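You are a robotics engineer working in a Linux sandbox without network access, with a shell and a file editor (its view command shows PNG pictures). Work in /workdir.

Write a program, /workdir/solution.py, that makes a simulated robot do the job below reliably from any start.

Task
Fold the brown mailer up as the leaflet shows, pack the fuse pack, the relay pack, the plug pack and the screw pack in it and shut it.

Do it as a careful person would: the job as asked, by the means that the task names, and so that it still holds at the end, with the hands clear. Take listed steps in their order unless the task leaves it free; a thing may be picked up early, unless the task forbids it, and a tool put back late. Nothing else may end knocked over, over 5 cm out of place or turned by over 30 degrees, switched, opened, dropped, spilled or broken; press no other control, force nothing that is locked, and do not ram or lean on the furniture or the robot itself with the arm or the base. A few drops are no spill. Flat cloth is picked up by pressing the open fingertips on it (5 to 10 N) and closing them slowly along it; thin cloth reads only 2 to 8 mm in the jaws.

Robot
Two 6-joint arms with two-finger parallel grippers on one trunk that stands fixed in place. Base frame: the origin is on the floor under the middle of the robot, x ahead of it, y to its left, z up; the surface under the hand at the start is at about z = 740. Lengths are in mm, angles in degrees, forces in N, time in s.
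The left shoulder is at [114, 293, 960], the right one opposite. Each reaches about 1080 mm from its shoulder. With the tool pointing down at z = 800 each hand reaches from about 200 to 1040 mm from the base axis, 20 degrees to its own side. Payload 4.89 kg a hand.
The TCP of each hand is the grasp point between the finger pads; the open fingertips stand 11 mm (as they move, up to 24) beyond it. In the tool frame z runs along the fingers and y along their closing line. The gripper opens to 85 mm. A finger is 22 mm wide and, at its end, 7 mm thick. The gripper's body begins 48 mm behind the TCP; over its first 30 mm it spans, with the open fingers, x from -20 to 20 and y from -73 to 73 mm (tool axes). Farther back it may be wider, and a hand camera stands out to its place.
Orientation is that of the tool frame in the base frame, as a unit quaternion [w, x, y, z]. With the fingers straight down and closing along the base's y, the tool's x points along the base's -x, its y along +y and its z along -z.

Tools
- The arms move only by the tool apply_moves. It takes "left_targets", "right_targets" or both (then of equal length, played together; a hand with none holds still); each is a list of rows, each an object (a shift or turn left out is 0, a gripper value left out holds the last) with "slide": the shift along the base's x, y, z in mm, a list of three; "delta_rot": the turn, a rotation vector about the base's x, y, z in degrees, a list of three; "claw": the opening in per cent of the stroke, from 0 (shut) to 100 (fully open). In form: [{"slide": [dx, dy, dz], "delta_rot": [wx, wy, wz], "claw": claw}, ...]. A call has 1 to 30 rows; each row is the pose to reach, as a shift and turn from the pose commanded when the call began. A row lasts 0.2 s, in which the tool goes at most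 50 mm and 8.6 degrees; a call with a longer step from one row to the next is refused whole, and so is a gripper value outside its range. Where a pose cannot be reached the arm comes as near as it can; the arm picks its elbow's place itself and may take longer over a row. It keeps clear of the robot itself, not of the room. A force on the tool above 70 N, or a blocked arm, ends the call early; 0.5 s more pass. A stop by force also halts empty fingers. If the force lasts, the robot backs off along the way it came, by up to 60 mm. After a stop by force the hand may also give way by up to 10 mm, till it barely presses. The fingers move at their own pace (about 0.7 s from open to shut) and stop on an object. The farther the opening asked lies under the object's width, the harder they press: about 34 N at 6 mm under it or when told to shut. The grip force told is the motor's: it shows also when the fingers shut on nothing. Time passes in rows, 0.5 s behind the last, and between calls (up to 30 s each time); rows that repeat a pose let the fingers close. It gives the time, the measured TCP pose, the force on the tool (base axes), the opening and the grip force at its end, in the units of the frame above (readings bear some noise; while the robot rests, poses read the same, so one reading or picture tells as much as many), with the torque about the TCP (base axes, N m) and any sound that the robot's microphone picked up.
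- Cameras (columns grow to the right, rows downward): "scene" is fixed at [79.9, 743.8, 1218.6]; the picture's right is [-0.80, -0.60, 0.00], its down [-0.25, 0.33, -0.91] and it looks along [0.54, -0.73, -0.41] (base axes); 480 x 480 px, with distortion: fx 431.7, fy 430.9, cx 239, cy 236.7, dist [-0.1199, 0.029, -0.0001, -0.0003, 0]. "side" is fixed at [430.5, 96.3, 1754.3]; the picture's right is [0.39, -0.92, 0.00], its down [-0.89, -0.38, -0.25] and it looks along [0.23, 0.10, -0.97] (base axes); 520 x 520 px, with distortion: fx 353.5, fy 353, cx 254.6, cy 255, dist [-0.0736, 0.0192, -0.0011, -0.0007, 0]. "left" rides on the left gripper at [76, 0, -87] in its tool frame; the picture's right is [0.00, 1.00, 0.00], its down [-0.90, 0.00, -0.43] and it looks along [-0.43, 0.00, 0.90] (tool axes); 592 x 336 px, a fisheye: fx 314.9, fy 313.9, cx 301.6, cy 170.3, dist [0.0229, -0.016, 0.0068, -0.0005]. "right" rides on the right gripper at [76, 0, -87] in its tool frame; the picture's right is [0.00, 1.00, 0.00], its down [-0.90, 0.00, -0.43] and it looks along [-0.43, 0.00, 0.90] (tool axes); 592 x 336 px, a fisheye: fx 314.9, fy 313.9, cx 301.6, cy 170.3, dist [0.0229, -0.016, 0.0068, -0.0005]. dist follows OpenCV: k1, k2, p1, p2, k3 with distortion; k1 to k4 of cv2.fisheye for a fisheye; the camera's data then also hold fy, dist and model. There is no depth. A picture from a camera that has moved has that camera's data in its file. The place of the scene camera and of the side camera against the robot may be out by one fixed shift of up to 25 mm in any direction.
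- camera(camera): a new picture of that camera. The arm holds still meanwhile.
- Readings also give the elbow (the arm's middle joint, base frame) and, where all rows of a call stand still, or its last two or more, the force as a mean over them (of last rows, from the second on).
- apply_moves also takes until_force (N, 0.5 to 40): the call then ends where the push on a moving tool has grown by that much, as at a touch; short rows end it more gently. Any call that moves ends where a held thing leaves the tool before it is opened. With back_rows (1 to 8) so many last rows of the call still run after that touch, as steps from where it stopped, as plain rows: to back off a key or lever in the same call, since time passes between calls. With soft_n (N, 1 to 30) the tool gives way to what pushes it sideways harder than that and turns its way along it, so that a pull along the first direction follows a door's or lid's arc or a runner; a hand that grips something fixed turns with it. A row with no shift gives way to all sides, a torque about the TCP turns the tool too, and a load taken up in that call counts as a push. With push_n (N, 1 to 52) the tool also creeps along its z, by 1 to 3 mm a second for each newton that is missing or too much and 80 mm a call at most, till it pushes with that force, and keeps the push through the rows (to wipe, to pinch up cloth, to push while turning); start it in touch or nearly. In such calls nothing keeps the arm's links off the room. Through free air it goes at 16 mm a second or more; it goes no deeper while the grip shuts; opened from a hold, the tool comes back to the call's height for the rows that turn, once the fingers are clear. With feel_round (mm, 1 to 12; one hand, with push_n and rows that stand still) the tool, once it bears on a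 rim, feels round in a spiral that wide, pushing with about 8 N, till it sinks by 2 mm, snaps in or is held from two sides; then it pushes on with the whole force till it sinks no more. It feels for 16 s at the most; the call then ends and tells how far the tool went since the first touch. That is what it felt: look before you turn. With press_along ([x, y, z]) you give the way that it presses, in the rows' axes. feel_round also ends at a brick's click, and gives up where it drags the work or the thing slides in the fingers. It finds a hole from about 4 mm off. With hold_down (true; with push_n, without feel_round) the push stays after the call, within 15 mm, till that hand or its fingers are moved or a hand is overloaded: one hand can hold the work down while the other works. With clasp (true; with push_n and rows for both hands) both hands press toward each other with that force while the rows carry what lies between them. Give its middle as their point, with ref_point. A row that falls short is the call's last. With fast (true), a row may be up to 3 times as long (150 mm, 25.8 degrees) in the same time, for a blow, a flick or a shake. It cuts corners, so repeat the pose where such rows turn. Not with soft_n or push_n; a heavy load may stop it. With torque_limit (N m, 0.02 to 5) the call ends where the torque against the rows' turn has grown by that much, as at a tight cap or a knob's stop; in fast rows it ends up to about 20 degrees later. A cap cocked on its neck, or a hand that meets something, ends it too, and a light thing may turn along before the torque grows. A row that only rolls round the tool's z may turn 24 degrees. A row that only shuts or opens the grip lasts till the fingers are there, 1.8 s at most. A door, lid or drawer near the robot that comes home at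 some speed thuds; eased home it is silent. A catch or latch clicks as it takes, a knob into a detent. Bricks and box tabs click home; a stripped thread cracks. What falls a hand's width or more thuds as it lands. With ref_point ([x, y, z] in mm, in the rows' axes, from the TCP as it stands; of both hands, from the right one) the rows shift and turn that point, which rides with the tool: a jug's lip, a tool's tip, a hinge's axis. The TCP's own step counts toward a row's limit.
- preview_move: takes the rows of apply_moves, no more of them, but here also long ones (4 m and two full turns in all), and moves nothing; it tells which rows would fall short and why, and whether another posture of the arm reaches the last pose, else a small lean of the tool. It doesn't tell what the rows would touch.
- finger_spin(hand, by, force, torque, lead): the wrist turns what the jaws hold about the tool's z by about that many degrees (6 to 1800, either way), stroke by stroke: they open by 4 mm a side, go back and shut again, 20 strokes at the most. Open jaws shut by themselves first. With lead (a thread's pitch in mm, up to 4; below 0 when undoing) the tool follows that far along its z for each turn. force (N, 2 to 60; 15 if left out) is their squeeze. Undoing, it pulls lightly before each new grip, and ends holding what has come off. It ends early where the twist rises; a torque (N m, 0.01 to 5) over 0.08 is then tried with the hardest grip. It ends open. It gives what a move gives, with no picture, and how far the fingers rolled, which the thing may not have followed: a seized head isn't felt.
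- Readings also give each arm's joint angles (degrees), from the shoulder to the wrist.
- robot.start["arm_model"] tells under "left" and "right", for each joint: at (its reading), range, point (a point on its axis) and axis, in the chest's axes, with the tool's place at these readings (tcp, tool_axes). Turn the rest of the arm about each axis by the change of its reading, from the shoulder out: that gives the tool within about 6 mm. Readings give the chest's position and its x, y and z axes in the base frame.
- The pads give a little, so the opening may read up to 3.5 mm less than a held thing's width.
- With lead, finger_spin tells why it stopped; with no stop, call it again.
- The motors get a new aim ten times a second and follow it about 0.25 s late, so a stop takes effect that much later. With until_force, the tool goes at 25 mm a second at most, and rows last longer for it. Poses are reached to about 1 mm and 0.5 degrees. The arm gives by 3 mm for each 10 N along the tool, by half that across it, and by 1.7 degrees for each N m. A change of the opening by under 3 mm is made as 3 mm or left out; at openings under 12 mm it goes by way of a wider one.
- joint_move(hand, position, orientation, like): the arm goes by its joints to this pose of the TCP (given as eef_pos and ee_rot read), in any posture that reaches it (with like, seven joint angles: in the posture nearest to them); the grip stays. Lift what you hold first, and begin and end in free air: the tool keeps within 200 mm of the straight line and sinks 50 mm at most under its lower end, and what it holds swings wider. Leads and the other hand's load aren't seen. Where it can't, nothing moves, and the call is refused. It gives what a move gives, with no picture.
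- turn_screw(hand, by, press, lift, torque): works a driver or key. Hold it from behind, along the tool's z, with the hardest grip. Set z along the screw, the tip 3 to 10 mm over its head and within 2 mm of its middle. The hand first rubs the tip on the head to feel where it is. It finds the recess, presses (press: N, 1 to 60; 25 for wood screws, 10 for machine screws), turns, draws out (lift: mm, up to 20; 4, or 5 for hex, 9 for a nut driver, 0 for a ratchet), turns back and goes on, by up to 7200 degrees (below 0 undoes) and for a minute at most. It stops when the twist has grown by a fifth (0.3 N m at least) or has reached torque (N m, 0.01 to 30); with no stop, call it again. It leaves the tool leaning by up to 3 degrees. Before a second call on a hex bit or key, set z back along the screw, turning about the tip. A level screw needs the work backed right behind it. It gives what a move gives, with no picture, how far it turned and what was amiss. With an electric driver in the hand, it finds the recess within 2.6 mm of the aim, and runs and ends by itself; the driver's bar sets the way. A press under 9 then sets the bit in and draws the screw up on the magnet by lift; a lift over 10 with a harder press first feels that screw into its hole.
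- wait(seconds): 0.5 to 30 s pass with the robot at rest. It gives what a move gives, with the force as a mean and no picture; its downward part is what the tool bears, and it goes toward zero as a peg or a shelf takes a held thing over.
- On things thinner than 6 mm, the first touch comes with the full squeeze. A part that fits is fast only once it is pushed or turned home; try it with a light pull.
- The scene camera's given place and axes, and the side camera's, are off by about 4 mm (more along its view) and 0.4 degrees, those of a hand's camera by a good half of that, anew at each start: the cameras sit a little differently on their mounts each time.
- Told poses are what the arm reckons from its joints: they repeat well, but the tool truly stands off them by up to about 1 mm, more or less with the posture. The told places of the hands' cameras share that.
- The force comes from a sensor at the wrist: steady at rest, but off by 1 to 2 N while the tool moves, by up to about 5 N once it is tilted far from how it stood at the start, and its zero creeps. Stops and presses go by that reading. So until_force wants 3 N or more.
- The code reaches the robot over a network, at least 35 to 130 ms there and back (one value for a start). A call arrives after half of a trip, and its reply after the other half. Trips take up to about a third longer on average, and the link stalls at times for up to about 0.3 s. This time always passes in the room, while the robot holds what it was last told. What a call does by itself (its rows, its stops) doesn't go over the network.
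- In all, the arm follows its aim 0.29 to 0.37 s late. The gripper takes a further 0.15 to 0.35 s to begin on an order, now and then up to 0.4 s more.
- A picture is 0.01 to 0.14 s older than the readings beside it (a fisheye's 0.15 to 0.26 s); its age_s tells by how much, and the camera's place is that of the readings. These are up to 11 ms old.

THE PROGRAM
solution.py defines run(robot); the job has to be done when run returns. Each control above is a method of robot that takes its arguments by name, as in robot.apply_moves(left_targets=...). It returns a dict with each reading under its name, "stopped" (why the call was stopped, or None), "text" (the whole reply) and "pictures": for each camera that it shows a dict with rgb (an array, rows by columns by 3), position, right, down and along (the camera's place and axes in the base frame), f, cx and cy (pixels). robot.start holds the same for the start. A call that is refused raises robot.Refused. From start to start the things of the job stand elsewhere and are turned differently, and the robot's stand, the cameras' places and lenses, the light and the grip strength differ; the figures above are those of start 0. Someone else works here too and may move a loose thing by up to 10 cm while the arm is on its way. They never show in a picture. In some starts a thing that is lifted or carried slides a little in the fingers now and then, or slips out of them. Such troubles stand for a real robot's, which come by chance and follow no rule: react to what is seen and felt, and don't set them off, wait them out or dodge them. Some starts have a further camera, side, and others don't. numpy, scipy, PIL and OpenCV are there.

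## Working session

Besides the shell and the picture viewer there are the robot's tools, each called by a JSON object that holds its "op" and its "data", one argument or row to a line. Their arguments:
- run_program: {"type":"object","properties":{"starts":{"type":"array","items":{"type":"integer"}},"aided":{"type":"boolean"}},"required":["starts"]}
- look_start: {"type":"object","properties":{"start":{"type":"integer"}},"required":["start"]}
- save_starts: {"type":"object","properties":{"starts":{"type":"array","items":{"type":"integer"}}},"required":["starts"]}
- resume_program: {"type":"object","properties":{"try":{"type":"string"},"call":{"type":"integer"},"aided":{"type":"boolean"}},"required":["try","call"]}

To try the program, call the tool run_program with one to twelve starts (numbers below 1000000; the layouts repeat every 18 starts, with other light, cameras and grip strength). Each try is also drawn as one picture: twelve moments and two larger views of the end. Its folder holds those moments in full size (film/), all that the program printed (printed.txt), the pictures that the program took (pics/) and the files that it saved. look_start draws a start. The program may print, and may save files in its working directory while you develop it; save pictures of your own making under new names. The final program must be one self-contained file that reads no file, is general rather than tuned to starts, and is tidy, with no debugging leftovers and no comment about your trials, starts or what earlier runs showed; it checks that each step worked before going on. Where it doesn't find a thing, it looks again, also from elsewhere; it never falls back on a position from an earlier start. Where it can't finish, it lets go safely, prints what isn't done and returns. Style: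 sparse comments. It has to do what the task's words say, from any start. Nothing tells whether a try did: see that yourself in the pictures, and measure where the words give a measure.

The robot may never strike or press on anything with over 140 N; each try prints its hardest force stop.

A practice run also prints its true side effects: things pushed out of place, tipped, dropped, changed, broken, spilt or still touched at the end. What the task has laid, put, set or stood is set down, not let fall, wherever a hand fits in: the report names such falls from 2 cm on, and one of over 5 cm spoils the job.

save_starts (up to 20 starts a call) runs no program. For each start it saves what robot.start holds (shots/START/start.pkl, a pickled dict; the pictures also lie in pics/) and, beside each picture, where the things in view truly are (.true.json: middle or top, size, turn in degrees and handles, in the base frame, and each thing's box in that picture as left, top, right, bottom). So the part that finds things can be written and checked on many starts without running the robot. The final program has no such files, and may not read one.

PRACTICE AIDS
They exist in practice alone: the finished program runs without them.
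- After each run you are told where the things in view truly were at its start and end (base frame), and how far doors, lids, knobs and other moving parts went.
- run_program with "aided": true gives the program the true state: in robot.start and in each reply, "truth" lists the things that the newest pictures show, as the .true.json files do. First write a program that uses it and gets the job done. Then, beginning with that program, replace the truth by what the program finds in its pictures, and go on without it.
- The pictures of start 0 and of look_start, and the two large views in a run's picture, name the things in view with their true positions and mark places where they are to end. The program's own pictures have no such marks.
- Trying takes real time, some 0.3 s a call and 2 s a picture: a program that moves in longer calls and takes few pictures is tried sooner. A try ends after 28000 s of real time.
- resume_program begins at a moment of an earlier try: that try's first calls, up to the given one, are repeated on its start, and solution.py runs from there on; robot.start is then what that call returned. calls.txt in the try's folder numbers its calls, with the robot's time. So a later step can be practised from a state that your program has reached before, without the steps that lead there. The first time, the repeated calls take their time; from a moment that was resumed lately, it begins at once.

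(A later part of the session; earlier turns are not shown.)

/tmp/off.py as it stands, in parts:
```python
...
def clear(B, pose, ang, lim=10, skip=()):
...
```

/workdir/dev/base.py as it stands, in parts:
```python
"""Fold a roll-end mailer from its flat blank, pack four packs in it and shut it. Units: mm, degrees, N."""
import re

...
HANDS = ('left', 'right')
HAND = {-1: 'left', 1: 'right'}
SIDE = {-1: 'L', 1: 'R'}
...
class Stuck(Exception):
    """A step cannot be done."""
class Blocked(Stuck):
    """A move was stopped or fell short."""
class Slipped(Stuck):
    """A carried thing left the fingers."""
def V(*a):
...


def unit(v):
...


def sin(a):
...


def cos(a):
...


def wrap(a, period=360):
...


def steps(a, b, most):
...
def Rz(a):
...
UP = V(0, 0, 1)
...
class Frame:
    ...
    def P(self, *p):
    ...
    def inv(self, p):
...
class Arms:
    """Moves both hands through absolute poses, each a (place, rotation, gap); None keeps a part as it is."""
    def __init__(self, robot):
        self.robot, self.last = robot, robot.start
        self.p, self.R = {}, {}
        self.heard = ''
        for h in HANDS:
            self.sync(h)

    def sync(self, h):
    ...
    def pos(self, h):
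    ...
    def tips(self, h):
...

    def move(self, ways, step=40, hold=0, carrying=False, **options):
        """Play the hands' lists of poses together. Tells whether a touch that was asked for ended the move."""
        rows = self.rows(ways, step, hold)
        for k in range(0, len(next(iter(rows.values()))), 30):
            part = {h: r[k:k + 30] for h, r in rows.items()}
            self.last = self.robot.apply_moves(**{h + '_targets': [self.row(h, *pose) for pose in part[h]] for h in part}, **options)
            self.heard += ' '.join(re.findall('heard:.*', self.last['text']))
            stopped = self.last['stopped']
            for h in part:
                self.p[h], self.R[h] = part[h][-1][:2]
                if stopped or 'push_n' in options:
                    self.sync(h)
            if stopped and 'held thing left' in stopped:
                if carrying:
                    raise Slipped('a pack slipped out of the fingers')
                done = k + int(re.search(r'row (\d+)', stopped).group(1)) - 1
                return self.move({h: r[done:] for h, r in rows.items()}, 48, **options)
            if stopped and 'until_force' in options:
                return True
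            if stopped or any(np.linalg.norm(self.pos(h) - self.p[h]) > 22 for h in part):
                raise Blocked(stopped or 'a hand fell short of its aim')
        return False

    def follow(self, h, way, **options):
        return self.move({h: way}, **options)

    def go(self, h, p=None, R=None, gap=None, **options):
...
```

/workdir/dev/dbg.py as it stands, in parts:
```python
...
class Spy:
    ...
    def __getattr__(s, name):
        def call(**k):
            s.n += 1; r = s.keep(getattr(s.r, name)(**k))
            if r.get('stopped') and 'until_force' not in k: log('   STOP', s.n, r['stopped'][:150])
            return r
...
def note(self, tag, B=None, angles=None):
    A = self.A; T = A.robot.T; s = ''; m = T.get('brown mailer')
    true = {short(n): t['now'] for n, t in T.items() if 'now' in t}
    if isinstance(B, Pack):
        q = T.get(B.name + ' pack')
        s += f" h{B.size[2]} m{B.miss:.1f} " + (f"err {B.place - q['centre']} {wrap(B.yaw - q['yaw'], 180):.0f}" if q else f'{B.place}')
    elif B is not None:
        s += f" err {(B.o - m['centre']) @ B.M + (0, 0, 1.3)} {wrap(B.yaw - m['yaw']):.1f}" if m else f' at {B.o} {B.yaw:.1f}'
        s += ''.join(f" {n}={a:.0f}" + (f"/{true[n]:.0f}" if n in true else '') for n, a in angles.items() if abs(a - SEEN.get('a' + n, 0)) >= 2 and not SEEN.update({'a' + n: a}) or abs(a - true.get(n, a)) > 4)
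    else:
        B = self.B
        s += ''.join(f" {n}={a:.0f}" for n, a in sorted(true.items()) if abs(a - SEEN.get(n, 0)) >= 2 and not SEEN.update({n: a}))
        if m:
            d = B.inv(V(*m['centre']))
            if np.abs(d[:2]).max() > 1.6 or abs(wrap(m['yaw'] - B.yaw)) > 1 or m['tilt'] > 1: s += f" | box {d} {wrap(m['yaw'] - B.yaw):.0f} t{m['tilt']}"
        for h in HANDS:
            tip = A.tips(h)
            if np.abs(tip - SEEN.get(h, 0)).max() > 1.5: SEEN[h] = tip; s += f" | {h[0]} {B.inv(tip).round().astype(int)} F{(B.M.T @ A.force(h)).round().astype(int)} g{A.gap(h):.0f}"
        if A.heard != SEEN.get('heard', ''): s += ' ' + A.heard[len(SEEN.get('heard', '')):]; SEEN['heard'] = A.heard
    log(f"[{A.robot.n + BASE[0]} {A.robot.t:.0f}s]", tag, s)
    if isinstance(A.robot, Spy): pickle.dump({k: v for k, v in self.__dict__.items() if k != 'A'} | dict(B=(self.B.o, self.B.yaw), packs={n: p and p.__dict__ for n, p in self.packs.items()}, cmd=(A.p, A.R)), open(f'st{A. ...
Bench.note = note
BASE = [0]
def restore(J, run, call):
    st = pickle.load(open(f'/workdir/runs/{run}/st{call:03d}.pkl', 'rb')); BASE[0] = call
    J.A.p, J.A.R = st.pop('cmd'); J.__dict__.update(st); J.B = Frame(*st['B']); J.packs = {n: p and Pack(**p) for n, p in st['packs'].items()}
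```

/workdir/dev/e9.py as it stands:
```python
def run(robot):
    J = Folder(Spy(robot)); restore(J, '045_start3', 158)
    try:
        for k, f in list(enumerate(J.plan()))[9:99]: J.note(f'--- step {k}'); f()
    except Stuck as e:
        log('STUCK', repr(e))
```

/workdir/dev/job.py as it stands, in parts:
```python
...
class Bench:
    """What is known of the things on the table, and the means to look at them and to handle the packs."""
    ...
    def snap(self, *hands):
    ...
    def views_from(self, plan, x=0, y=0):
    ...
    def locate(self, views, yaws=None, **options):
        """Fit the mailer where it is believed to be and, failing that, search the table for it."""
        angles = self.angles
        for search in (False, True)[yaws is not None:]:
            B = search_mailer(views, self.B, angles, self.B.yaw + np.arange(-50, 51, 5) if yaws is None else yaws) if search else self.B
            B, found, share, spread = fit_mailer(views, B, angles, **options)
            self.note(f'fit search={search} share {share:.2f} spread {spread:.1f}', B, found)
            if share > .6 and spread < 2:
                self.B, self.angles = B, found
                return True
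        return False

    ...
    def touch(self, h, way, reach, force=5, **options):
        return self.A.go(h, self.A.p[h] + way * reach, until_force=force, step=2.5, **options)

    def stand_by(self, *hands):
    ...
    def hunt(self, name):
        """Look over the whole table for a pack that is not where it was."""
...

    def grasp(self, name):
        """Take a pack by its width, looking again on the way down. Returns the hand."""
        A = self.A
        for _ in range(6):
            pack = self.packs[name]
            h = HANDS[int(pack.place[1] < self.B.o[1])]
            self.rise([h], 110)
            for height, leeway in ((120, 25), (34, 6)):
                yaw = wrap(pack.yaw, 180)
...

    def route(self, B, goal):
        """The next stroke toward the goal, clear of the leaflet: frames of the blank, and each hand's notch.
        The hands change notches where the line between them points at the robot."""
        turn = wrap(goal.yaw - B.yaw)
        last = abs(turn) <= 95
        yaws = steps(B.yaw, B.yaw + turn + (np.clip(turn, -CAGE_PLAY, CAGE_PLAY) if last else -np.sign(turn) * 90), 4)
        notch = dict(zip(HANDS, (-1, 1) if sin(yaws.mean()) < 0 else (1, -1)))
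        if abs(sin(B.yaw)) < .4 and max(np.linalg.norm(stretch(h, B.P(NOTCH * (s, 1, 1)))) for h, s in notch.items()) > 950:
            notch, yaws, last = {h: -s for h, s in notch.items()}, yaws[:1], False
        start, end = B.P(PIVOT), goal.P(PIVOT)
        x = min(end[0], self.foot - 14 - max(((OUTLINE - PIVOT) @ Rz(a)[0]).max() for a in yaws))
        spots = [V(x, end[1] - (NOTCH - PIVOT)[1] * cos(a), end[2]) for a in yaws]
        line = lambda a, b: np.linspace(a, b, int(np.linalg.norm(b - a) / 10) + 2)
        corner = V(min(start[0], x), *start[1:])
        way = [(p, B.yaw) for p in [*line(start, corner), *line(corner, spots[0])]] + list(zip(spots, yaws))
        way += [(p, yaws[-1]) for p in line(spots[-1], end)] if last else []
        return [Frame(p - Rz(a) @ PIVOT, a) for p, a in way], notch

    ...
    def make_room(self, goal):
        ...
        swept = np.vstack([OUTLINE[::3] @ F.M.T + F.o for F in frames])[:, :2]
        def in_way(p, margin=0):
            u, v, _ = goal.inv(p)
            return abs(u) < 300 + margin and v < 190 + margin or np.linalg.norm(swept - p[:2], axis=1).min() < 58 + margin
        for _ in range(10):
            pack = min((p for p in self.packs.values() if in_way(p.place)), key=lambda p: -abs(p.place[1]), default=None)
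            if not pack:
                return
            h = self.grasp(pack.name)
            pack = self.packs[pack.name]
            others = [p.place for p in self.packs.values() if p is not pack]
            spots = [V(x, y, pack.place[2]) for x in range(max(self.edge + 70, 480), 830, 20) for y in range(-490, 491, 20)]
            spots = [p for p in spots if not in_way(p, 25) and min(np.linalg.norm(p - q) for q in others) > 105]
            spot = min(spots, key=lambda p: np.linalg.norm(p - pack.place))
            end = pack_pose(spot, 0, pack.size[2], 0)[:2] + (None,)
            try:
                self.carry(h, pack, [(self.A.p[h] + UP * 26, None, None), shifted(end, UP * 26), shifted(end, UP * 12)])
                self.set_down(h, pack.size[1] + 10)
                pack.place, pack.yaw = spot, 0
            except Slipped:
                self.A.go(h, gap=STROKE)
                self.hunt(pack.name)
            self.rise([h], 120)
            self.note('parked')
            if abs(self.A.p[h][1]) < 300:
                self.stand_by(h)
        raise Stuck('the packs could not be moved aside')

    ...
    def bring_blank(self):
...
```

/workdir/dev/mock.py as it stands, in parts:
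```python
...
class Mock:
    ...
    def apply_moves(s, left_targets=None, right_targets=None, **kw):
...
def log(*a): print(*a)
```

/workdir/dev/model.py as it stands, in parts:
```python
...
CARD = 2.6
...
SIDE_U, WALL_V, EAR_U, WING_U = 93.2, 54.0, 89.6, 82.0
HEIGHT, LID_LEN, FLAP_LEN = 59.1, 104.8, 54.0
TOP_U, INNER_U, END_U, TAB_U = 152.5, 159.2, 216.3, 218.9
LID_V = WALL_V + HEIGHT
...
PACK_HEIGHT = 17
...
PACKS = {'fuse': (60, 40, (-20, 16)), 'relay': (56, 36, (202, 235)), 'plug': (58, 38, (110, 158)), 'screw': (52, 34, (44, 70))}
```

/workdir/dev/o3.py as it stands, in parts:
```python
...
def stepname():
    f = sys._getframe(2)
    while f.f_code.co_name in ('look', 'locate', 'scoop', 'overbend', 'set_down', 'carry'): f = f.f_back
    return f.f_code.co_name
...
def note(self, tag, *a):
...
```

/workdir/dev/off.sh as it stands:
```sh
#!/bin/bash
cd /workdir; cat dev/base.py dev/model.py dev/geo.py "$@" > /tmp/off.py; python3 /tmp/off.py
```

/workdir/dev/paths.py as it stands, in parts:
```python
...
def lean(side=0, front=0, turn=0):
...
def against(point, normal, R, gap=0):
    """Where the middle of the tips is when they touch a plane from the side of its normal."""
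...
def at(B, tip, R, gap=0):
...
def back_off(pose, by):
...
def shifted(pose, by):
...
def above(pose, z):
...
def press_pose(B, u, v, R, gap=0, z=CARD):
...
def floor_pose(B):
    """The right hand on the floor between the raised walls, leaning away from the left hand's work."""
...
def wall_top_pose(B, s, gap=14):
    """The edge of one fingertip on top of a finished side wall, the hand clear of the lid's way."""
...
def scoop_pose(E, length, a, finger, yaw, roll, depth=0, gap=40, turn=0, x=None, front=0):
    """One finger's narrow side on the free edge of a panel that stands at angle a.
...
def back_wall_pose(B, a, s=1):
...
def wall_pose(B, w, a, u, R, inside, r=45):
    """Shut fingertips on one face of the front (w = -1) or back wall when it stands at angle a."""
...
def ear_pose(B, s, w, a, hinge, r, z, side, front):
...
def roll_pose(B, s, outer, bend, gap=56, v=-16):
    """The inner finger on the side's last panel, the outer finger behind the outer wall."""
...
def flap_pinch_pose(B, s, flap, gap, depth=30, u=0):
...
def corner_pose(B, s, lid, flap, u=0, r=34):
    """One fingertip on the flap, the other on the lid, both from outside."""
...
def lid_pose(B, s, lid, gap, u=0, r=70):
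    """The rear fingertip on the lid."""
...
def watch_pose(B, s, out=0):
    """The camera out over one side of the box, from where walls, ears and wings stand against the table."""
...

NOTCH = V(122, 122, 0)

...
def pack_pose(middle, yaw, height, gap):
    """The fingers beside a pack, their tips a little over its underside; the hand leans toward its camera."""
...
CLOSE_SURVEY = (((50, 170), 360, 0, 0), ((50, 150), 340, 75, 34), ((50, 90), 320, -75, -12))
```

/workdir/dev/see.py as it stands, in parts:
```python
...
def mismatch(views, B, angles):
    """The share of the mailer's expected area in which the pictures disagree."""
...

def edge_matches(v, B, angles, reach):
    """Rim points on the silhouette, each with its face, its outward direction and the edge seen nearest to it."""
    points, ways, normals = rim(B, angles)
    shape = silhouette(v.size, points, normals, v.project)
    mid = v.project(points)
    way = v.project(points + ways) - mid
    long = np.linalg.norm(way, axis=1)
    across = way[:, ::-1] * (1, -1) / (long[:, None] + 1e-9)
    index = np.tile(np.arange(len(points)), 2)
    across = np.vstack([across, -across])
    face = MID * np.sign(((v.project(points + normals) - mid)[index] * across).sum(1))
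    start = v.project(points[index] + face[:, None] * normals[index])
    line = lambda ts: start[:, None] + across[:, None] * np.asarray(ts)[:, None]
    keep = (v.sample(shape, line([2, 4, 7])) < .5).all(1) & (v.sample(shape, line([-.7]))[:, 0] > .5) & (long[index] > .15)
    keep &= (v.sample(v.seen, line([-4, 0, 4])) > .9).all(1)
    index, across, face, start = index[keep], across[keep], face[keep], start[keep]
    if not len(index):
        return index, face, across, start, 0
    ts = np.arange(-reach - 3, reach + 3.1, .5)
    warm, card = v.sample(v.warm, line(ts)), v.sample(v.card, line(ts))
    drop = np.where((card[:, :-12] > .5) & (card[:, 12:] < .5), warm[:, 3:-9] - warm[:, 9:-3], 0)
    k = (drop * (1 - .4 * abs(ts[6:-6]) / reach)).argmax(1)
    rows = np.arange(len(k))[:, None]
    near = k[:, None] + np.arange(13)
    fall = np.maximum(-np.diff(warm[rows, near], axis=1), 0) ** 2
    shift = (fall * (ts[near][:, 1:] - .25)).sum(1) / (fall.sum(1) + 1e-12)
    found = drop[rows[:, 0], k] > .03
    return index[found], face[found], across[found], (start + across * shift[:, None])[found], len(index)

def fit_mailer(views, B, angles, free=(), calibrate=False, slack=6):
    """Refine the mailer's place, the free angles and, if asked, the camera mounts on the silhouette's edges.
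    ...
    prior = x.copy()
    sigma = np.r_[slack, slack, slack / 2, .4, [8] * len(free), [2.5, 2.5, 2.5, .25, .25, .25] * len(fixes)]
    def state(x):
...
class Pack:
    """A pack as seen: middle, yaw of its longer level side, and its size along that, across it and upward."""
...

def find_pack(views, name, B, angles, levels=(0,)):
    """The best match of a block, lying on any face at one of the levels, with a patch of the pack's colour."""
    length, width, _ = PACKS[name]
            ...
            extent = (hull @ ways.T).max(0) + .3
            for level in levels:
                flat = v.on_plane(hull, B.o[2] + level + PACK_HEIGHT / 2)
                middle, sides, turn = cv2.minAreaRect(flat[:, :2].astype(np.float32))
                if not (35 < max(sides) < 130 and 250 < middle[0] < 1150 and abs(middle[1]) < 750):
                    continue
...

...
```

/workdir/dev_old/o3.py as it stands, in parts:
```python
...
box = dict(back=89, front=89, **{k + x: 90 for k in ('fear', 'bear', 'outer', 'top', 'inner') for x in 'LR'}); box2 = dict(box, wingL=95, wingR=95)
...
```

View /workdir/dev/a.png

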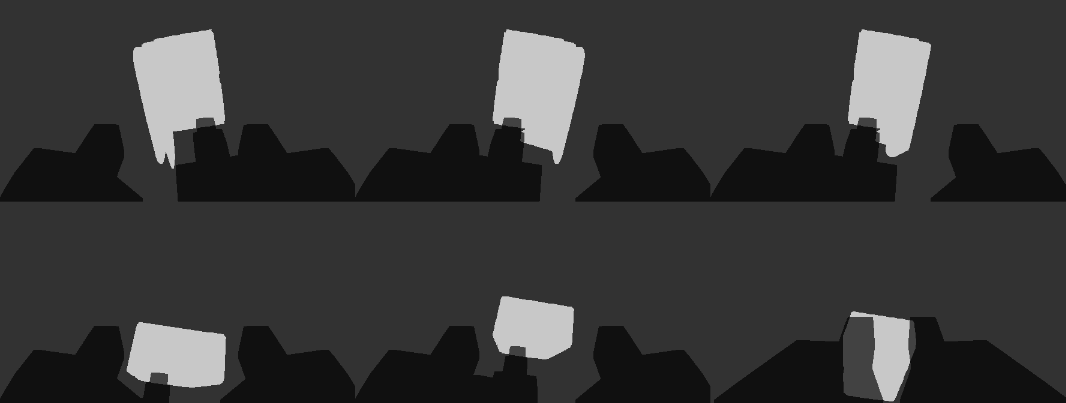

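```bash
cd /workdir && cp -r dev dev_047 && python3 - <<'E'
def sub(path, a, b, new):
    s = open(path).read(); i = s.index(a); j = s.index(b, i) if b else len(s)
    open(path, 'w').write(s[:i] + new + s[j:])
def rep(path, old, new):
    s = open(path).read(); assert old in s, old
    open(path, 'w').write(s.replace(old, new))

# ---- base
rep('dev/base.py', "        self.p, self.R = {}, {}\n", "        self.p, self.R, self.presses = {}, {}, {}\n")
sub('dev/base.py', '    def move(self', '    def follow(', '''    def play(self, rows, options):
        self.last = self.robot.apply_moves(**{h + '_targets': [self.row(h, *pose) for pose in rows[h]] for h in rows}, **options)
        self.heard += ' '.join(re.findall('heard:.*', self.last['text']))
        stopped = self.last['stopped'] or ''
        for h in HANDS:
            if stopped or h in rows and 'push_n' in options:
                self.sync(h)
            elif h in rows:
                self.p[h], self.R[h] = rows[h][-1][:2]
        if any(np.linalg.norm(self.pos(h) - self.p[h]) > 22 for h in rows):
            raise Blocked('a hand fell short of its aim')
        return stopped

    def move(self, ways, step=40, hold=0, carrying=False, **options):
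        """Play the hands' lists of poses together. Tells whether a touch that was asked for ended the move.
        After a stop by a passing force the move goes on slowly."""
        rows = self.rows(ways, step, hold)
        self.presses = {h: force for h, force in self.presses.items() if h not in ways}
        stops = overloads = 0
        while any(rows.values()):
            stopped = self.play({h: r[:30] for h, r in rows.items()}, options)
            if not stopped:
                rows = {h: r[30:] for h, r in rows.items()}
                continue
            stops += 1
            if 'passed its limit' in stopped:
                overloads += 1
                step = min(step, 12)
                for h, force in list(self.presses.items()):
                    self.press(h, force)
            elif 'held thing left' in stopped:
                if carrying:
                    raise Slipped('a pack slipped out of the fingers')
            elif 'until_force' in options:
                return True
            else:
                raise Blocked(stopped)
            if overloads > 1 or stops > 5:
                raise Blocked(stopped)
            row = int((re.findall(r'row (\\d+)', stopped) or [1])[0])
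            rows = self.rows({h: r[row - 1:] or r[-1:] for h, r in rows.items()}, step, 0)
        return False

''')
open('dev/base.py', 'a').write('''    def press(self, h, force):
        """Push straight down till this hand is moved again."""
        self.go(h, push_n=force, hold_down=True, hold=3, press_along=[0, 0, -1])
        self.presses[h] = force

''')

# ---- paths
rep('dev/paths.py', 'NOTCH = V(122', '''def top_view(B, s):
    """The way to a view from above, which shows how the wings and the flap stand."""
    return [at(B, (s * 135, 0, 290), lean(0, 0, s * 80), 30), at(B, (-s * 30, 10, 310), lean(-s * 18, 0, s * 80), 85)]

def low_view(B, s):
    """The way to a view along the top of the box, which shows a lid that stands ajar."""
    return [at(B, (s * 215, -10, 100), lean(s * 40, 0, s * 80), 85)]

NOTCH = V(122''')

# ---- see
rep('dev/see.py', 'def edge_matches(', '''def likeliest_angle(views, B, angles, name):
    """A crease's angle as expected, unless another explains the pictures clearly better."""
    return min([angles[name], *range(-40, 121, 5)], key=lambda a: mismatch(views, B, {**angles, name: a}) + .01 * (a != angles[name]))

def edge_matches(''')
rep('dev/see.py', 'calibrate=False, slack=6):', 'calibrate=False):')
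rep('dev/see.py', 'np.r_[slack, slack, slack / 2, .4,', 'np.r_[5, 5, 2.5, .4,')
rep('dev/see.py', '''def find_pack(views, name, B, angles, levels=(0,)):
    """The best match of a block, lying on any face at one of the levels, with a patch of the pack's colour."""''',
'''def over_floor(B, point):
    return (abs(B.inv(point)[:2]) < (SIDE_U, WALL_V)).all()

def find_pack(views, name, B, angles):
    """The best match of a block, lying on any face on the table or in the box, with a patch of the pack's colour."""''')
rep('dev/see.py', "            for level in levels:\n", "            for level in (0, CARD, CARD + PACK_HEIGHT, CARD + 2 * PACK_HEIGHT):\n")
rep('dev/see.py', "abs(middle[1]) < 750):", "abs(middle[1]) < 750) or over_floor(B, V(*middle, 0)) != (level > 0):")

# ---- job
rep('dev/job.py', "share > .6 and spread < 2:", "share > .62 and spread < 2.5:")
rep('dev/job.py', "        return self.A.go(h, self.A.p[h] + way * reach, until_force=force, step=2.5, **options)\n",
"""        return self.A.go(h, self.A.p[h] + way * reach, until_force=force, step=2.5 if reach < 45 else 4, **options)
""")
sub('dev/job.py', '    def grasp(self', '    def route(', '''    def hand_for(self, pack):
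        return HANDS[int(pack.place[1] < self.B.o[1])]

    def boxed(self, pack):
        return bool(self.angles) and over_floor(self.B, pack.place)

    def awkward(self, pack):
        """Whether a pack stands on its side, or lies where the gripper would meet a wall of the box."""
        u, v, _ = abs(self.B.inv(pack.place))
        if self.boxed(pack):
            cramped = u > 34 or v > 22 or abs(wrap(pack.yaw - self.B.yaw - 90, 180)) > 20
        else:
            cramped = bool(self.angles) and u < 160 and v < 120
        return cramped or pack.size[2] > PACK_HEIGHT

    def shove(self, pack):
        """Drag a pack away from the box under the fingertips; one that stands on its side falls flat."""
        A, B, h = self.A, self.B, self.hand_for(pack)
        s = 1 if h == 'right' else -1
        way = B.M[:, 0] * s if self.angles else V(0, -s, 0)
        thin = Rz(pack.yaw)[:, 1]
        if pack.size[2] > PACK_HEIGHT and abs(thin @ way) < .7:
            way = thin * np.sign(thin[0])
        top = Frame(pack.place + UP * pack.size[2] / 2, B.yaw if self.angles else -90)
        pose = lambda z: at(top, (0, 0, z), lean(10 * s, 0, 80 * s))
        A.follow(h, [pose(130), pose(20)], hold=1)
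        self.touch(h, -UP, 30)
        A.go(h, A.p[h] - UP * 2)
        A.go(h, A.p[h] + way * 70, step=10)
        self.note('SHOVED')
        pack.place = pack.place + way * 60
        self.rise([h], 130)

    def grasp(self, name, tries=8):
        """Take a pack by its width, looking again on the way down. Returns the hand, or None."""
        A = self.A
        for _ in range(tries):
            pack = self.packs[name]
            h = self.hand_for(pack)
            self.rise([h], 110)
            for height, leeway in ((120, 25), (34, 6)):
                yaw = wrap(pack.yaw, 180)
                gap = pack.size[1] + (8 if self.boxed(pack) else 18)
                A.follow(h, [shifted(pack_pose(pack.place, yaw, pack.size[2], gap), UP * height)])
                seen = find_pack(self.snap(h), name, self.B, self.angles)
                self.note(f'{name} at {height}', seen)
                if not seen:
                    self.hunt(name)
                    break
                moved = np.linalg.norm(seen.place - pack.place) + abs(wrap(seen.yaw - pack.yaw, 180))
                pack = self.packs[name] = seen
                if self.awkward(pack):
                    if self.boxed(pack):
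                        return None
                    self.shove(pack)
                    break
                if moved > leeway:
                    self.note('MOVED')
                    break
            else:
                pose = pack_pose(pack.place, yaw + wrap(pack.yaw - yaw, 180), pack.size[2], gap)
                A.follow(h, [shifted(pose, UP * 22)])
                if not A.follow(h, [pose], until_force=8, step=5):
                    A.go(h, gap=pack.size[1] - 8)
                    self.note('grasped')
                    if abs(A.gap(h) - pack.size[1] + 1) < 4:
                        self.carried = h
                        return h
                self.note('RETRY grasp')
                A.go(h, gap=gap + 3)
        return None

    def set_down(self, h, gap):
        """Lower the held pack till it bears, and let it go."""
        A = self.A
        self.touch(h, -UP, A.tips(h)[2] - self.B.o[2], 6, carrying=True)
        A.go(h, gap=gap)
        self.carried = None

    def deliver(self, h, pack, way, room):
        """Carry the held pack along a way and set it down. Tells whether it stayed in the fingers."""
        A = self.A
        try:
            A.follow(h, [(p, R, None) for p, R, _ in way[:-1]], step=30, carrying=True)
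            A.follow(h, [(*way[-1][:2], None)], step=15, carrying=True)
            if A.gap(h) < pack.size[1] - 5:
                raise Slipped('a pack slipped out of the fingers')
            self.set_down(h, pack.size[1] + room)
        except Slipped:
            self.note('SLIP')
            self.carried = None
            return False
        pack.place = A.tips(h) + UP * 2
        return True

''')
sub('dev/job.py', "            h = self.grasp(pack.name)\n", "            pack = self.packs[pack.name]\n", '''            h = self.grasp(pack.name)
            if not h:
                raise Stuck(f'the {pack.name} pack could not be grasped')
''')
sub('dev/job.py', "            end = pack_pose(spot, 0", "            self.rise([h], 120)\n", '''            end = pack_pose(spot, 0, pack.size[2], pack.size[1])
            if self.deliver(h, pack, [(self.A.p[h] + UP * 26, None, None), shifted(end, UP * 26), shifted(end, UP * 12)], 16):
                pack.yaw = 0
            else:
                self.hunt(pack.name)
''')
E
cat > dev/fold2.py <<'E'

STACKS = {'fuse': -29, 'relay': -29, 'plug': 29, 'screw': 29}
# The least, the usual and the greatest angle of a crease after its step.
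SQUARE = (83, 89, 95)
TUCKED = (70, 86, 110)
SPLAYED = (-90, -40, 30)


class Folder(Bench):
    """The steps of the leaflet. A side s is -1 or 1, and each side is worked by the hand that stands there."""

    def look(self, s, view=None, **expected):
        """Refit the mailer, its loose walls and the named creases on what one hand sees from its side."""
        A, h = self.A, HAND[s]
        views, back = [], []
        if view:
            way = [watch_pose(self.B, s)] + view(self.B, s)
            A.follow(h, way)
            views, back = self.snap(h), way[-2:0:-1]
        for out in (0, 70):
            A.follow(h, back + [watch_pose(self.B, s, out)])
            views, back = views + self.snap(h), []
            self.angles.update(expected)
            for name in expected:
                self.angles[name] = likeliest_angle(views, self.B, self.angles, name)
            if self.locate(views, free=sorted({'back', 'front', 'lid', *expected})):
                return views
        raise Stuck('the mailer does not look as it should')

    def fold(self, s, step, view=None, tries=3, **wanted):
        """Repeat a step till the named creases are seen to stand as wanted."""
        for _ in range(tries):
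            try:
                step(s)
            except Blocked:
                self.note('RETRY blocked')
                self.withdraw(s)
            self.look(s, view, **{name: usual for name, (_, usual, _) in wanted.items()})
            wrong = [name for name, (least, _, most) in wanted.items() if not least <= self.angles[name] <= most]
            if not wrong:
                return
            self.note(f'RETRY {wrong}')
        raise Stuck('a crease would not take its fold: ' + ', '.join(wrong))

    def let_go(self, s):
        A, h = self.A, HAND[s]
        A.sync(h)
        A.go(h, A.p[h] + UP * 28, None, A.gap(h) + 5 if A.gap(h) > 5 else None)
        A.sync(h)

    def withdraw(self, s):
        A, h = self.A, HAND[s]
        self.let_go(s)
        A.go(h, A.p[h] - A.R[h][:, 2] * 90, step=20)

    def over(self, pose, height):
        return above(pose, self.B.o[2] + height)

    def scoop(self, s, E, length, angle=0, gap=40, lead=-1, roll=8):
        """Get one finger below a panel's free edge. A flat panel is first lifted with the other finger's corner."""
        A, h = self.A, HAND[s]
        inward = E.M[:, 1]
        depth = (gap + 12) * sin(roll)
        if angle > 14:
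            under = scoop_pose(E, length - 2, angle - 6, -lead, -4 * lead, -roll * lead, depth, gap)
            A.follow(h, [self.over(shifted(under, -inward * 30), 100), shifted(under, -inward * 30), under])
            return E, angle - 6, depth
        first = scoop_pose(E, length, 0, lead, 5 * lead, 0, gap=gap)
        A.follow(h, [shifted(first, UP * 4 - inward * 6)], hold=1)
        self.touch(h, -UP, 7)
        rise = UP * (max(A.p[h][2] - first[0][2], -1.2) + .4)
        rest = A.force(h) @ inward
        for give in (2.2, 4, 6, 8):
            A.follow(h, [shifted(first, rise + inward * give)], step=5, hold=2)
            push = rest - A.force(h) @ inward
            if push > 2.5:
                break
        else:
            raise Blocked('the edge of a panel was not felt')
        self.note(f'edge {rise[2]:.1f} {give} {push:.1f}')
        E = Frame(E.o + inward * (give - push / 2.7) + rise, E.yaw)
        a = np.degrees(np.arcsin(depth / length))
        pose = lambda k, finger, yaw, d=0: scoop_pose(E, length - 2, a * k, finger, yaw * lead, -roll * k * lead, d, gap)
        A.follow(h, [pose(k, lead, 5) for k in (0, .25, .5, .75, 1)]
                 + [pose(1, lead, 2.5), pose(1, lead, 0), pose(1, -lead, -2, depth), pose(1, -lead, -4, depth)])
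        self.note('scooped')
        return E, a, depth

    def overbend(self, s, pose, start, goal, seconds, press=0):
        """Bend a crease far past square and dwell there: it then keeps about 0.6 of the bend."""
        way = [shifted(pose(a), -UP * press * np.interp(a, [goal - 25, goal], [0, 1])) for a in steps(start, goal, 8)[1:]]
        self.A.follow(HAND[s], way, hold=int(seconds * 5))
        self.note('overbent')

    def break_back_crease(self, s):
        """Hold the back wall flat and lift the floor, so that the lid's crease carries no load; then rock it back."""
        A = self.A
        if A.presses:
            self.withdraw(-1)
            self.stand_by(*HANDS)
        if self.angles.get('back', 0) < 8:
            self.angles = {}
            self.bring_blank()
        B = self.B
        E = Frame(B.P(0, WALL_V, 0), B.yaw)
        length = WALL_V + LID_V
        grip = press_pose(B, 0, 94, lean(-22, -36, -90))
        start = shifted(scoop_pose(E, length, 0, -1, -5, 0), -E.M[:, 1] * 6)
        A.move({'left': [self.over(grip, 120), shifted(grip, UP * 25), shifted(grip, UP)], 'right': [self.over(start, 120), self.over(start, 30)]})
        A.press('left', 24)
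        E, a0, depth = self.scoop(s, E, length, self.angles.get('back', 0), roll=14)
        pose = lambda a: scoop_pose(E, length - 2, a, 1, 4, 14, depth)
        A.follow('right', [pose(a) for a in (*steps(a0, 45, 3)[1:], *steps(45, 111, 7)[1:])], hold=20)
        self.note('up')
        A.follow('right', [pose(a) for a in steps(111, 60, 10)[1:]])
        R = lean(-20, 0, -90)
        side = lambda a: at(B, against(V(-180, WALL_V - 54 * cos(a), CARD + 54 * sin(a)), V(0, sin(a), cos(a)), R, 60), R, 60)
        self.let_go(-1)
        A.follow('left', [shifted(side(75), UP * 50 + B.M[:, 1] * 40)])
        A.move({'left': [side(a) for a in steps(75, 0, 6)], 'right': [pose(max(a - 15, 5)) for a in steps(75, 0, 6)]})
        A.go('right', A.p['right'] - B.M[:, 1] * 15 + UP * 5)
        A.press('left', 40)
        A.follow('right', [at(B, (50, -135, 90), lean(15), 30)])
        self.note('rocked')

    def set_back_wall(self, s):
        A, B = self.A, self.B
        pose = lambda a: back_wall_pose(B, a)
        entry = self.angles['back'] - 6
        if entry < 84:
            A.follow('right', [at(B, (195, 10, 80), lean(30)), at(B, (195, 70, 55), lean(45, -20)), shifted(pose(entry), B.M @ V(100, 0, 4)), pose(entry)])
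            self.note('entry')
            self.overbend(s, pose, entry, 160, 10, press=11)
            A.follow('right', [pose(a) for a in (*steps(160, 84, 10), 78)] + [shifted(pose(78), B.M @ d) for d in (V(8, 4, 28), V(110, 0, 32))])
            self.note('eased')
        push = lambda a: wall_pose(B, 1, a, 72, Rz(-15) @ lean(55, 15), True, 42)
        beside = shifted(push(120), B.M @ V(110, 0, 25))
        A.follow('right', [beside] + [push(a) for a in (120, 105, 98, 93, 89, 89, 110, 120)] + [beside])
        self.note('squared')

    def hold_corner(self):
        """The left hand moves from the side panel to the floor's back corner, out of the front wall's way."""
        A, B = self.A, self.B
        R = lean(-45, 12)
        grip = press_pose(B, -76, 27, R)
        self.let_go(-1)
        A.follow('left', [press_pose(B, -165, -10, R, z=30), press_pose(B, -100, 15, R, z=14), shifted(grip, UP * 8), shifted(grip, UP)])
        A.press('left', 40)

    def set_front_wall(self, s):
        A, B = self.A, self.B
        E = Frame(B.P(-44, -WALL_V, 0), B.yaw)
        def pose(a):
            k = np.interp(a, [40, 95], [0, 1])
            return scoop_pose(E, HEIGHT - np.interp(a, [15, 45, 90], [2, 1, 0]), a, 1, 4 * (1 - k), 8 + 4 * k, depth + 3 * k,
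                              40 * (1 - k), x=26 - 10 * k, front=np.interp(a, [100, 135], [0, 13]))
        push = lambda a: wall_pose(B, -1, a, 20, lean(15), True, 50)
        if self.angles['front'] < 90:
            start = shifted(scoop_pose(E, HEIGHT, 0, -1, -5, 0), -E.M[:, 1] * 6)
            A.follow('right', [at(B, (90, -100, 100), lean(10), 40), self.over(start, 70), self.over(start, 30)])
            E, a0, depth = self.scoop(s, E, HEIGHT, min(self.angles['front'], 45))
            A.follow('right', [pose(a) for a in steps(a0, 95, 5)[1:]])
            self.note('up')
            self.overbend(s, pose, 95, 160, 10, press=6)
            A.follow('right', [pose(a) for a in steps(160, 80, 10)] + [self.over(pose(80), 96)])
        A.follow('right', [self.over(push(112), 96)] + [push(a) for a in (112, 100, 95, 90, 90, 100)] + [self.over(push(100), 110)])
        self.note('front done')

    def hold_floor(self):
        A, B = self.A, self.B
        grip = floor_pose(B)
        A.follow('right', [back_off(grip, 110), shifted(grip, UP)])
        A.press('right', 24)
        self.let_go(-1)
        A.follow('left', [at(B, (-120, 0, 50), lean(-45, 10)), at(B, (-180, -20, 100), lean(-30))])
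        self.note('held')
        self.look(-1)

    def set_ears(self, s):
        A, B, h = self.A, self.B, HAND[s]
        for w in (-1, 1):
            pose = lambda a: ear_pose(B, s, w, a, EAR_U, *((29, 11, 45, 0) if w < 0 else (30, 16, 51, 10)))
            entry = shifted(pose(-62), B.M @ V(0, 6 * w, 0))
            A.follow(h, [back_off(entry, 90), entry] + [pose(a) for a in steps(-62, 90, 12)])
            self.note('ear 90')
            self.overbend(s, pose, 90, 146, 5)
            A.follow(h, [pose(a) for a in steps(146, 70, 12)[1:]] + [back_off(pose(70), 90)])
            self.note('ear done')

    def square_walls(self, s):
        """Folding the ears pushes the walls out; leaning walls would lift the ears into the side wall's way."""
        B = self.B
        for pose in (lambda a: back_wall_pose(B, a, s), lambda a: wall_pose(B, -1, a, 66 * s, lean(45 * s, 15), False)):
            beside = shifted(pose(72), B.M @ V(110 * s, 0, 30))
            self.A.follow(HAND[s], [beside] + [pose(a) for a in (72, 80, 86, 92, 92, 72)] + [beside])
            self.note('squared')

    def raise_side(self, s):
        """Break the side wall's crease, so that it stands high enough for a finger to get below it."""
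        A, B, h = self.A, self.B, HAND[s]
        E = Frame(B.P(s * SIDE_U, 0, 0), B.yaw + 90 * s)
        length = TAB_U - 1 - SIDE_U
        start = shifted(scoop_pose(E, length, 0, s, 5 * s, 0, gap=46), -E.M[:, 1] * 6)
        A.follow(h, [self.over(start, 130), self.over(start, 60)])
        E, a0, depth = self.scoop(s, E, length, self.angles.get('outer' + SIDE[s], 0), gap=46, lead=s, roll=12)
        pose = lambda a: scoop_pose(E, length - np.interp(a, [15, 45], [2, 1.5]), a, -s, -4 * s, -12 * s, depth, 46)
        A.follow(h, [pose(a) for a in steps(a0, 80, 5)[1:]], hold=15)
        self.note('side')
        away = shifted(pose(36), -E.M[:, 1] * 25)
        A.follow(h, [pose(a) for a in steps(80, 36, 12)[1:]] + [away, shifted(away, UP * 70)])
        self.note('eased')

    def latch(self, s):
        """Squeeze the inner wall against the ears, then drag it down and wiggle it till its tabs click into the floor."""
        A, h = self.A, HAND[s]
        A.heard = ''
        for lower in (6, 10, 13, 8, 12):
            pose = lambda bend: shifted(roll_pose(self.B, s, 90, bend), -UP * np.interp(bend, [162, 172], [0, lower]))
            for bends in ((162,), (165, 168), (171, 174), (177, 180)):
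                A.follow(h, [pose(bend) for bend in bends], hold=1)
            self.note(f'bent {A.last[h + "_gripper_force"]}')
            p, R, _ = pose(180)
            for z, yaw in ((5, 0), (9, 0), (11, 3), (12, -3)):
                A.go(h, p - UP * z, Rz(yaw) @ R, step=3, hold=1)
                self.note(f'dragged {z}')
                if 'click' in A.heard:
                    A.go(h, p, R, 24)
                    return
            self.note('RETRY latch')
            A.go(h, p, R, 24)
        raise Stuck('the tabs of a side wall did not click home')

    def roll_side(self, s):
        A, B, h = self.A, self.B, HAND[s]
        pose = lambda *k: roll_pose(B, s, *k)
        entry = pose(min(self.angles['outer' + SIDE[s]] - 4, 34), 0, 0)
        A.follow(h, [self.over(back_off(entry, 75), 150), back_off(entry, 75), entry])
        self.note('entry')
        A.follow(h, [pose(*k, 0) for k in ((50, 2), (60, 5), (70, 8), (80, 11), (90, 15), (90, 30), (90, 42))])
        A.follow(h, [pose(90, 42 + gap / 5, gap) for gap in steps(0, 56, 9)[1:]], hold=2)
        self.note('opened')
        A.follow(h, [pose(90, k) for k in steps(52, 156, 10)[1:]], hold=1)
        self.latch(s)
        top = lambda z, gap: at(B, (s * 89.5, -16, z), lean(0, 3), gap)
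        A.follow(h, [top(74, 24)] + [top(74, 0)] * 3 + [top(65, 0)])
        A.press(h, 22)
        self.note('seated')
        self.let_go(s)
        self.angles.update({name + SIDE[s]: 90 for name in ('fear', 'bear', 'top', 'inner')})

    def hold_wall(self, s):
        """One hand takes over holding the box down, on a finished side wall, and the other lets go."""
        A, B = self.A, self.B
        grip = wall_top_pose(B, s)
        A.follow(HAND[s], [shifted(grip, B.M @ V(s * 20, -10, 40)), shifted(grip, UP * 12), shifted(grip, UP * 2)])
        A.press(HAND[s], 34)
        self.note('held')
        if HAND[-s] in A.presses:
            self.withdraw(-s)
        self.look(-s)

    def release(self, s):
        self.withdraw(s)
        self.look(s)
        self.stand_by(*HANDS)

    def stow(self, name):
        """Set a pack on the floor of the box or on the pack that lies there."""
        A, u = self.A, STACKS[name]
        for _ in range(6):
            h = self.grasp(name, 2 if self.boxed(self.packs[name]) else 8)
            B, pack = self.B, self.packs[name]
            s = 1 if self.hand_for(pack) == 'right' else -1
            if not h:
                self.rise(HANDS, 130)
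                self.look(s)
                if self.boxed(pack):
                    return
                break
            s = 1 if h == 'right' else -1
            held = lambda u, v, z: pack_pose(B.P(u, v, z + PACK_HEIGHT / 2), B.yaw + 90, PACK_HEIGHT, pack.size[1])
            if self.boxed(pack):
                way = [self.over((A.p[h], None, None), 72)]
            else:
                out, ahead, _ = B.inv(pack.place)
                lifted = A.p[h] + UP * 34
                way = [(lifted, None, None)] + [held(s * 210, ahead, 34)] * (ahead > 40 and abs(out) < 210)
                way += [held(s * 200, -10, 34), held(s * 150, -10, 80), held(u, -4, 80)]
            set_down = self.deliver(h, pack, way + [held(u, 2, 62), held(u, 2, 45)], 6)
            self.note('set down')
            A.follow(h, [self.over((A.p[h], None, None), 84), held(u, -12, 100)])
            views = self.snap(h) + self.look(s)
            if set_down and self.boxed(pack):
                self.note('stowed', find_pack(views, name, self.B, self.angles))
                return
            seen = find_pack(views, name, self.B, self.angles)
            self.note('SLIP seen', seen)
            if seen:
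                self.packs[name] = seen
            else:
                self.hunt(name)
        raise Stuck(f'the {name} pack could not be put in the box')

    def set_wing(self, s):
        A, B, h = self.A, self.B, HAND[s]
        pose = lambda a: ear_pose(B, s, 1, a, WING_U, 38, 112, 58, 6)
        A.follow(h, [at(B, (s * 185, -10, 140), lean(50 * s)), back_off(pose(-25), 45)] + [pose(a) for a in steps(-25, 90, 12)])
        self.note('wing 90')
        self.overbend(s, pose, 90, 160, 8)
        A.follow(h, [pose(a) for a in steps(160, 76, 12)[1:]] + [back_off(pose(76), 60)])
        self.note('wing done')

    def break_flap(self, s):
        A, B, h = self.A, self.B, HAND[s]
        pose = lambda flap, gap, depth=30: flap_pinch_pose(B, s, flap, gap, depth, 20 * s)
        start = self.angles.get('flap', 0)
        A.follow(h, [at(B, (s * 150, 0, 240), lean(0, 0, 90 * s), 30), pose(start, 30, -20), pose(start, 30)])
        A.go(h, gap=0)
        self.note('pinched')
        A.follow(h, [pose(a, 0) for a in steps(start, 78, 8)[1:]], hold=15)
        self.note('bent')
        A.follow(h, [pose(a, 0) for a in steps(78, 45, 8)[1:]])
        A.go(h, gap=30)
        A.follow(h, [pose(45, 30, -15), at(B, (s * 135, -20, 225), lean(0, 10, 90 * s), 30)])
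        self.note('flap done')

    def shut_lid(self, s):
        """Hold the flap curled under the lid till it is past the front wall, then push the lid home."""
        A, B, h = self.A, self.B, HAND[s]
        u, lid = 10 * s, self.angles['lid']
        aside = lambda u, gap: at(B, (u, 0, 235), lean(0, 10, 90 * s), gap)
        if lid < 60:
            pose = lambda *k: corner_pose(B, s, *k, u)
            lid = lid if lid > 12 else 0
            entry = pose(lid, 35)
            A.follow(h, [aside(s * 135, entry[2]), aside(u, entry[2]), shifted(entry, UP * 25), entry])
            self.note('entry')
            for a, b in ((35, 75), (75, 112)):
                A.follow(h, [pose(lid, f) for f in steps(a, b, 7)[1:]], hold=2)
            self.note('flap in')
            A.follow(h, [pose(t, 112) for t in steps(lid, 65, 4)[1:]], hold=1)
            self.note('lid 65')
            A.follow(h, [lid_pose(B, s, 65 + 3 * k, 41 + 25 * k, u) for k in steps(0, 1, .2)[1:]], hold=1)
        else:
            A.follow(h, [aside(s * 135, 66), aside(u, 66), lid_pose(B, s, 55, 66, u)])
        A.follow(h, [lid_pose(B, s, t, 66, u, np.interp(t, [68, 90], [70, 80])) for t in steps(68, 92, 4)[1:]], hold=25)
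        self.note('down')
        A.follow(h, [shifted(lid_pose(B, s, 90, 66, u, 80), UP * z) for z in (3, 8, 15, 25, 40, 70)])
        self.note('lifted')

    def plan(self):
        """Each entry: what it does, the method and its arguments."""
        fold = lambda *a, **k: partial(self.fold, *a, **k)
        def side(s):
            outer = 'outer' + SIDE[s]
            return [(f'raise the {HAND[s]} side', fold(s, self.raise_side, **{outer: (27, 36, 70)})),
                    (f'roll the {HAND[s]} side in', fold(s, self.roll_side, tries=1, **{outer: (80, 90, 100)}))]
        return [('find the things', self.survey),
                ('break the back crease', fold(1, self.break_back_crease, back=(32, 52, 95))),
                ('raise the back wall', fold(1, self.set_back_wall, back=SQUARE, bearL=SPLAYED, bearR=SPLAYED)),
                (None, self.hold_corner),
                ('raise the front wall', fold(1, self.set_front_wall, front=SQUARE, fearL=SPLAYED, fearR=SPLAYED)),
                ('fold the right ears in', fold(1, self.set_ears, fearR=TUCKED, bearR=TUCKED)),
                (None, self.hold_floor),
                ('fold the left ears in', fold(-1, self.set_ears, fearL=TUCKED, bearL=TUCKED)),
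                (None, fold(-1, self.square_walls, back=SQUARE, front=SQUARE)),
                *side(-1),
                (None, partial(self.hold_wall, -1)),
                *side(1),
                (None, partial(self.release, -1)),
                *[(f'pack the {name} pack', partial(self.stow, name)) for name in PACKS],
                (None, partial(self.look, -1)),
                (None, partial(self.hold_wall, -1)),
                ('fold the right wing in', fold(1, self.set_wing, top_view, wingR=(80, 91, 125))),
                (None, partial(self.hold_wall, 1)),
                ('fold the left wing in', fold(-1, self.set_wing, top_view, wingL=(80, 91, 125))),
                ('bend the tuck flap', fold(-1, self.break_flap, top_view, flap=(25, 42, 90))),
                ('shut the lid', fold(-1, self.shut_lid, low_view, lid=(85, 89, 100), flap=(75, 90, 125))),
                (None, partial(self.release, 1))]

    def give_up(self):
        """Set down what is held, and take both hands off the work."""
        actions = [partial(self.set_down, self.carried, 50)] if self.carried else []
        actions += [partial(self.withdraw, s) for s, h in HAND.items() if self.A.pos(h)[2] < self.B.o[2] + 220]
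        for action in actions + [partial(self.stand_by, *HANDS)]:
            try:
                action()
            except (Stuck, self.A.robot.Refused) as trouble:
                print('While letting go:', trouble)


def run(robot):
    job = Folder(robot)
    todo = job.plan()
    try:
        while todo:
            job.note(f'--- step {len(job.plan()) - len(todo)}')
            todo[0][1]()
            todo.pop(0)
        print('The mailer is folded, packed and shut.')
    except Exception as trouble:
        print(f'Stopped: {trouble}. Not done:', ', '.join(what for what, _ in todo if what) or 'the last look at the box')
        job.give_up()
E
sed -i 's/^import re$/import re\nfrom functools import partial/' dev/base.py
cat > dev/e7.py <<'E'
import traceback
def run(robot, resume=None, first=0, last=99):
    J = Folder(Spy(robot))
    if resume: restore(J, *resume)
    try:
        for k, (what, f) in list(enumerate(J.plan()))[first:last]: J.note(f'--- step {k}'); f()
        J.note('DONE')
    except Exception as e:
        log('STUCK', repr(e), *traceback.format_exc().splitlines()[-5:-1:2])
E
cat > dev/res.sh <<'E'
#!/bin/bash
# res.sh RUN CALL FIRST [LAST]
echo "run = partial(run, resume=('$1', $2), first=$3, last=${4:-99})" > /workdir/dev/e9.py
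cd /workdir; dev/mk.sh dev/model.py dev/paths.py dev/see.py dev/job.py dev/fold2.py dev/dbg.py dev/e7.py dev/e9.py
E
cat > dev/dbg.sh <<'E'
#!/bin/bash
cd /workdir; dev/mk.sh dev/model.py dev/paths.py dev/see.py dev/job.py dev/fold2.py dev/dbg.py dev/e7.py "$@"
E
chmod +x dev/dbg.sh
python3 - <<'E'
s = open('/workdir/dev/dbg.py').read()
s = s.replace("cmd=(A.p, A.R))", "cmd=(A.p, A.R), presses=A.presses)").replace("J.A.p, J.A.R = st.pop('cmd');", "J.A.p, J.A.R = st.pop('cmd'); J.A.presses = st.pop('presses', {});")
s = s.replace("if r.get('stopped') and 'until_force' not in k: log('   STOP', s.n, r['stopped'][:150])", "if r.get('stopped') and ('until_force' not in k or 'limit' in r['stopped'] or s.n < 20): log('   STOP' if 'until_force' not in k or 'limit' in r['stopped'] else '   touch', s.n + BASE[0], r['stopped'][:110])")
open('/workdir/dev/dbg.py', 'w').write(s)
s = open('/workdir/dev/o3.py').read()
s = s[:s.index('def grasp(')] + '''def grasp(self, name, tries=0):
    p = self.packs[name]; h = HANDS[int(p.place[1] < 0)]; self.A.follow(h, [pack_pose(p.place, p.yaw, 17, p.size[1])]); self.A.robot.path.clear(); return h
def force(self, h): Arms.n += 1; return V(0, 0, 0) if Arms.n % 2 else -5 * unit(J.B.o - self.pos(h))
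Arms.n = 0; Arms.force = force
Arms.heard = property(lambda s: 'click', lambda s, x: None)
Bench.note = note; Bench.locate = locate; Bench.snap = lambda *a: []; Bench.grasp = grasp; find_pack = lambda *a: None; Bench.bring_blank = lambda s: None
likeliest_angle = lambda v, B, a, n: a[n]
for x, y, yaw in eval(os.environ.get('AT', '[(635, -10, -90)]')):
    CL = not os.environ.get('AT'); print('---', x, y, yaw)
    r = Mock(); J = Folder(r); J.B = Frame((x, y, 740), yaw); J.views_from(CLOSE_SURVEY, x, y); r.path.clear()
    J.packs = {n: Pack(n, V(650, 350 * s, 748), 40 * s, (*PACKS[n][:2], 17), 0) for n, s in zip(PACKS, (1, 1, -1, -1))}
    for _, f in J.plan()[1:]: f(); J.angles.setdefault('front', 0); J.angles.setdefault('lid', 0)
'''
s = s.replace("'set_down', 'carry')", "'set_down', 'deliver')")
open('/workdir/dev/o3.py', 'w').write(s)
E
dev/off.sh dev/paths.py dev/see.py dev/job.py dev/fold2.py dev/mock.py dev/o3.py 2>&1 | cut -c1-200
```

```text
--- 635 -10 -90
18s break_back_crease edge 2.1 2.2 4.9: far 293 
20s break_back_crease scooped: far 293 
31s break_back_crease up: far 293 
43s break_back_crease rocked: far 293 
51s set_back_wall entry: far 308 r.pad:bearR=4 r.link:table=5 r.pad:back=5 r.back:bearR=6 r.link:wingR=7 r.back:back=7 r.back:lid=8
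67s set_back_wall overbent: far 304 
92s set_front_wall edge 2.1 2.2 4.6: r.pad:front=0 l.back:outerL=4 r.back:front=5 l.plug:wingL=8
128s set_ears ear 90: em 146 r.pad:fearR=0 r.back:fearR=0 r.link:fearR=0 r.pad:outerR=4 r.back:outerR=4
144s set_ears ear 90: far 305 r.pad:bearR=0 r.back:bearR=0 r.link:bearR=2 r.back:outerR=6 r.pad:outerR=7
164s hold_floor held: r.link:bearR=7 l.plug:wingL=8
174s set_ears ear 90: em 145 l.pad:fearL=0 l.back:fearL=0 l.link:fearL=0 l.pad:outerL=4 l.back:outerL=4
190s set_ears ear 90: far 305 l.pad:bearL=0 l.back:bearL=0 l.link:bearL=2 l.back:outerL=6 l.pad:outerL=7
222s raise_side edge 2.1 2.2 5.0: l.pad:innerL=0 l.back:innerL=5
238s roll_side entry: l.back:innerL=7
251s latch bent 0.1: gg 14 
265s hold_wall held: l.pad:topL=2 l.pad:outerL=3 l.pad:innerL=4 l.pad:fearL=7
275s raise_side edge 2.1 2.2 5.0: r.pad:innerR=0 r.back:innerR=5
291s roll_side entry: r.back:innerR=7
Traceback (most recent call last):
  File "/tmp/off.py", line 1502, in <module>
    for _, f in J.plan()[1:]: f(); J.angles.setdefault('front', 0); J.angles.setdefault('lid', 0)
                              ~^^
  File "/tmp/off.py", line 1313, in stow
    way = [(lifted, None, None)] + [held(s * 210, ahead, 34)] * (ahead > 40 and abs(out) < 210)
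                                   ~~~~~~~~~~~~~~~~~~~~~~~~~~~^~~~~~~~~~~~~~~~~~~~~~~~~~~~~~~~~
TypeError: can't multiply sequence by non-int of type 'numpy.bool'
```

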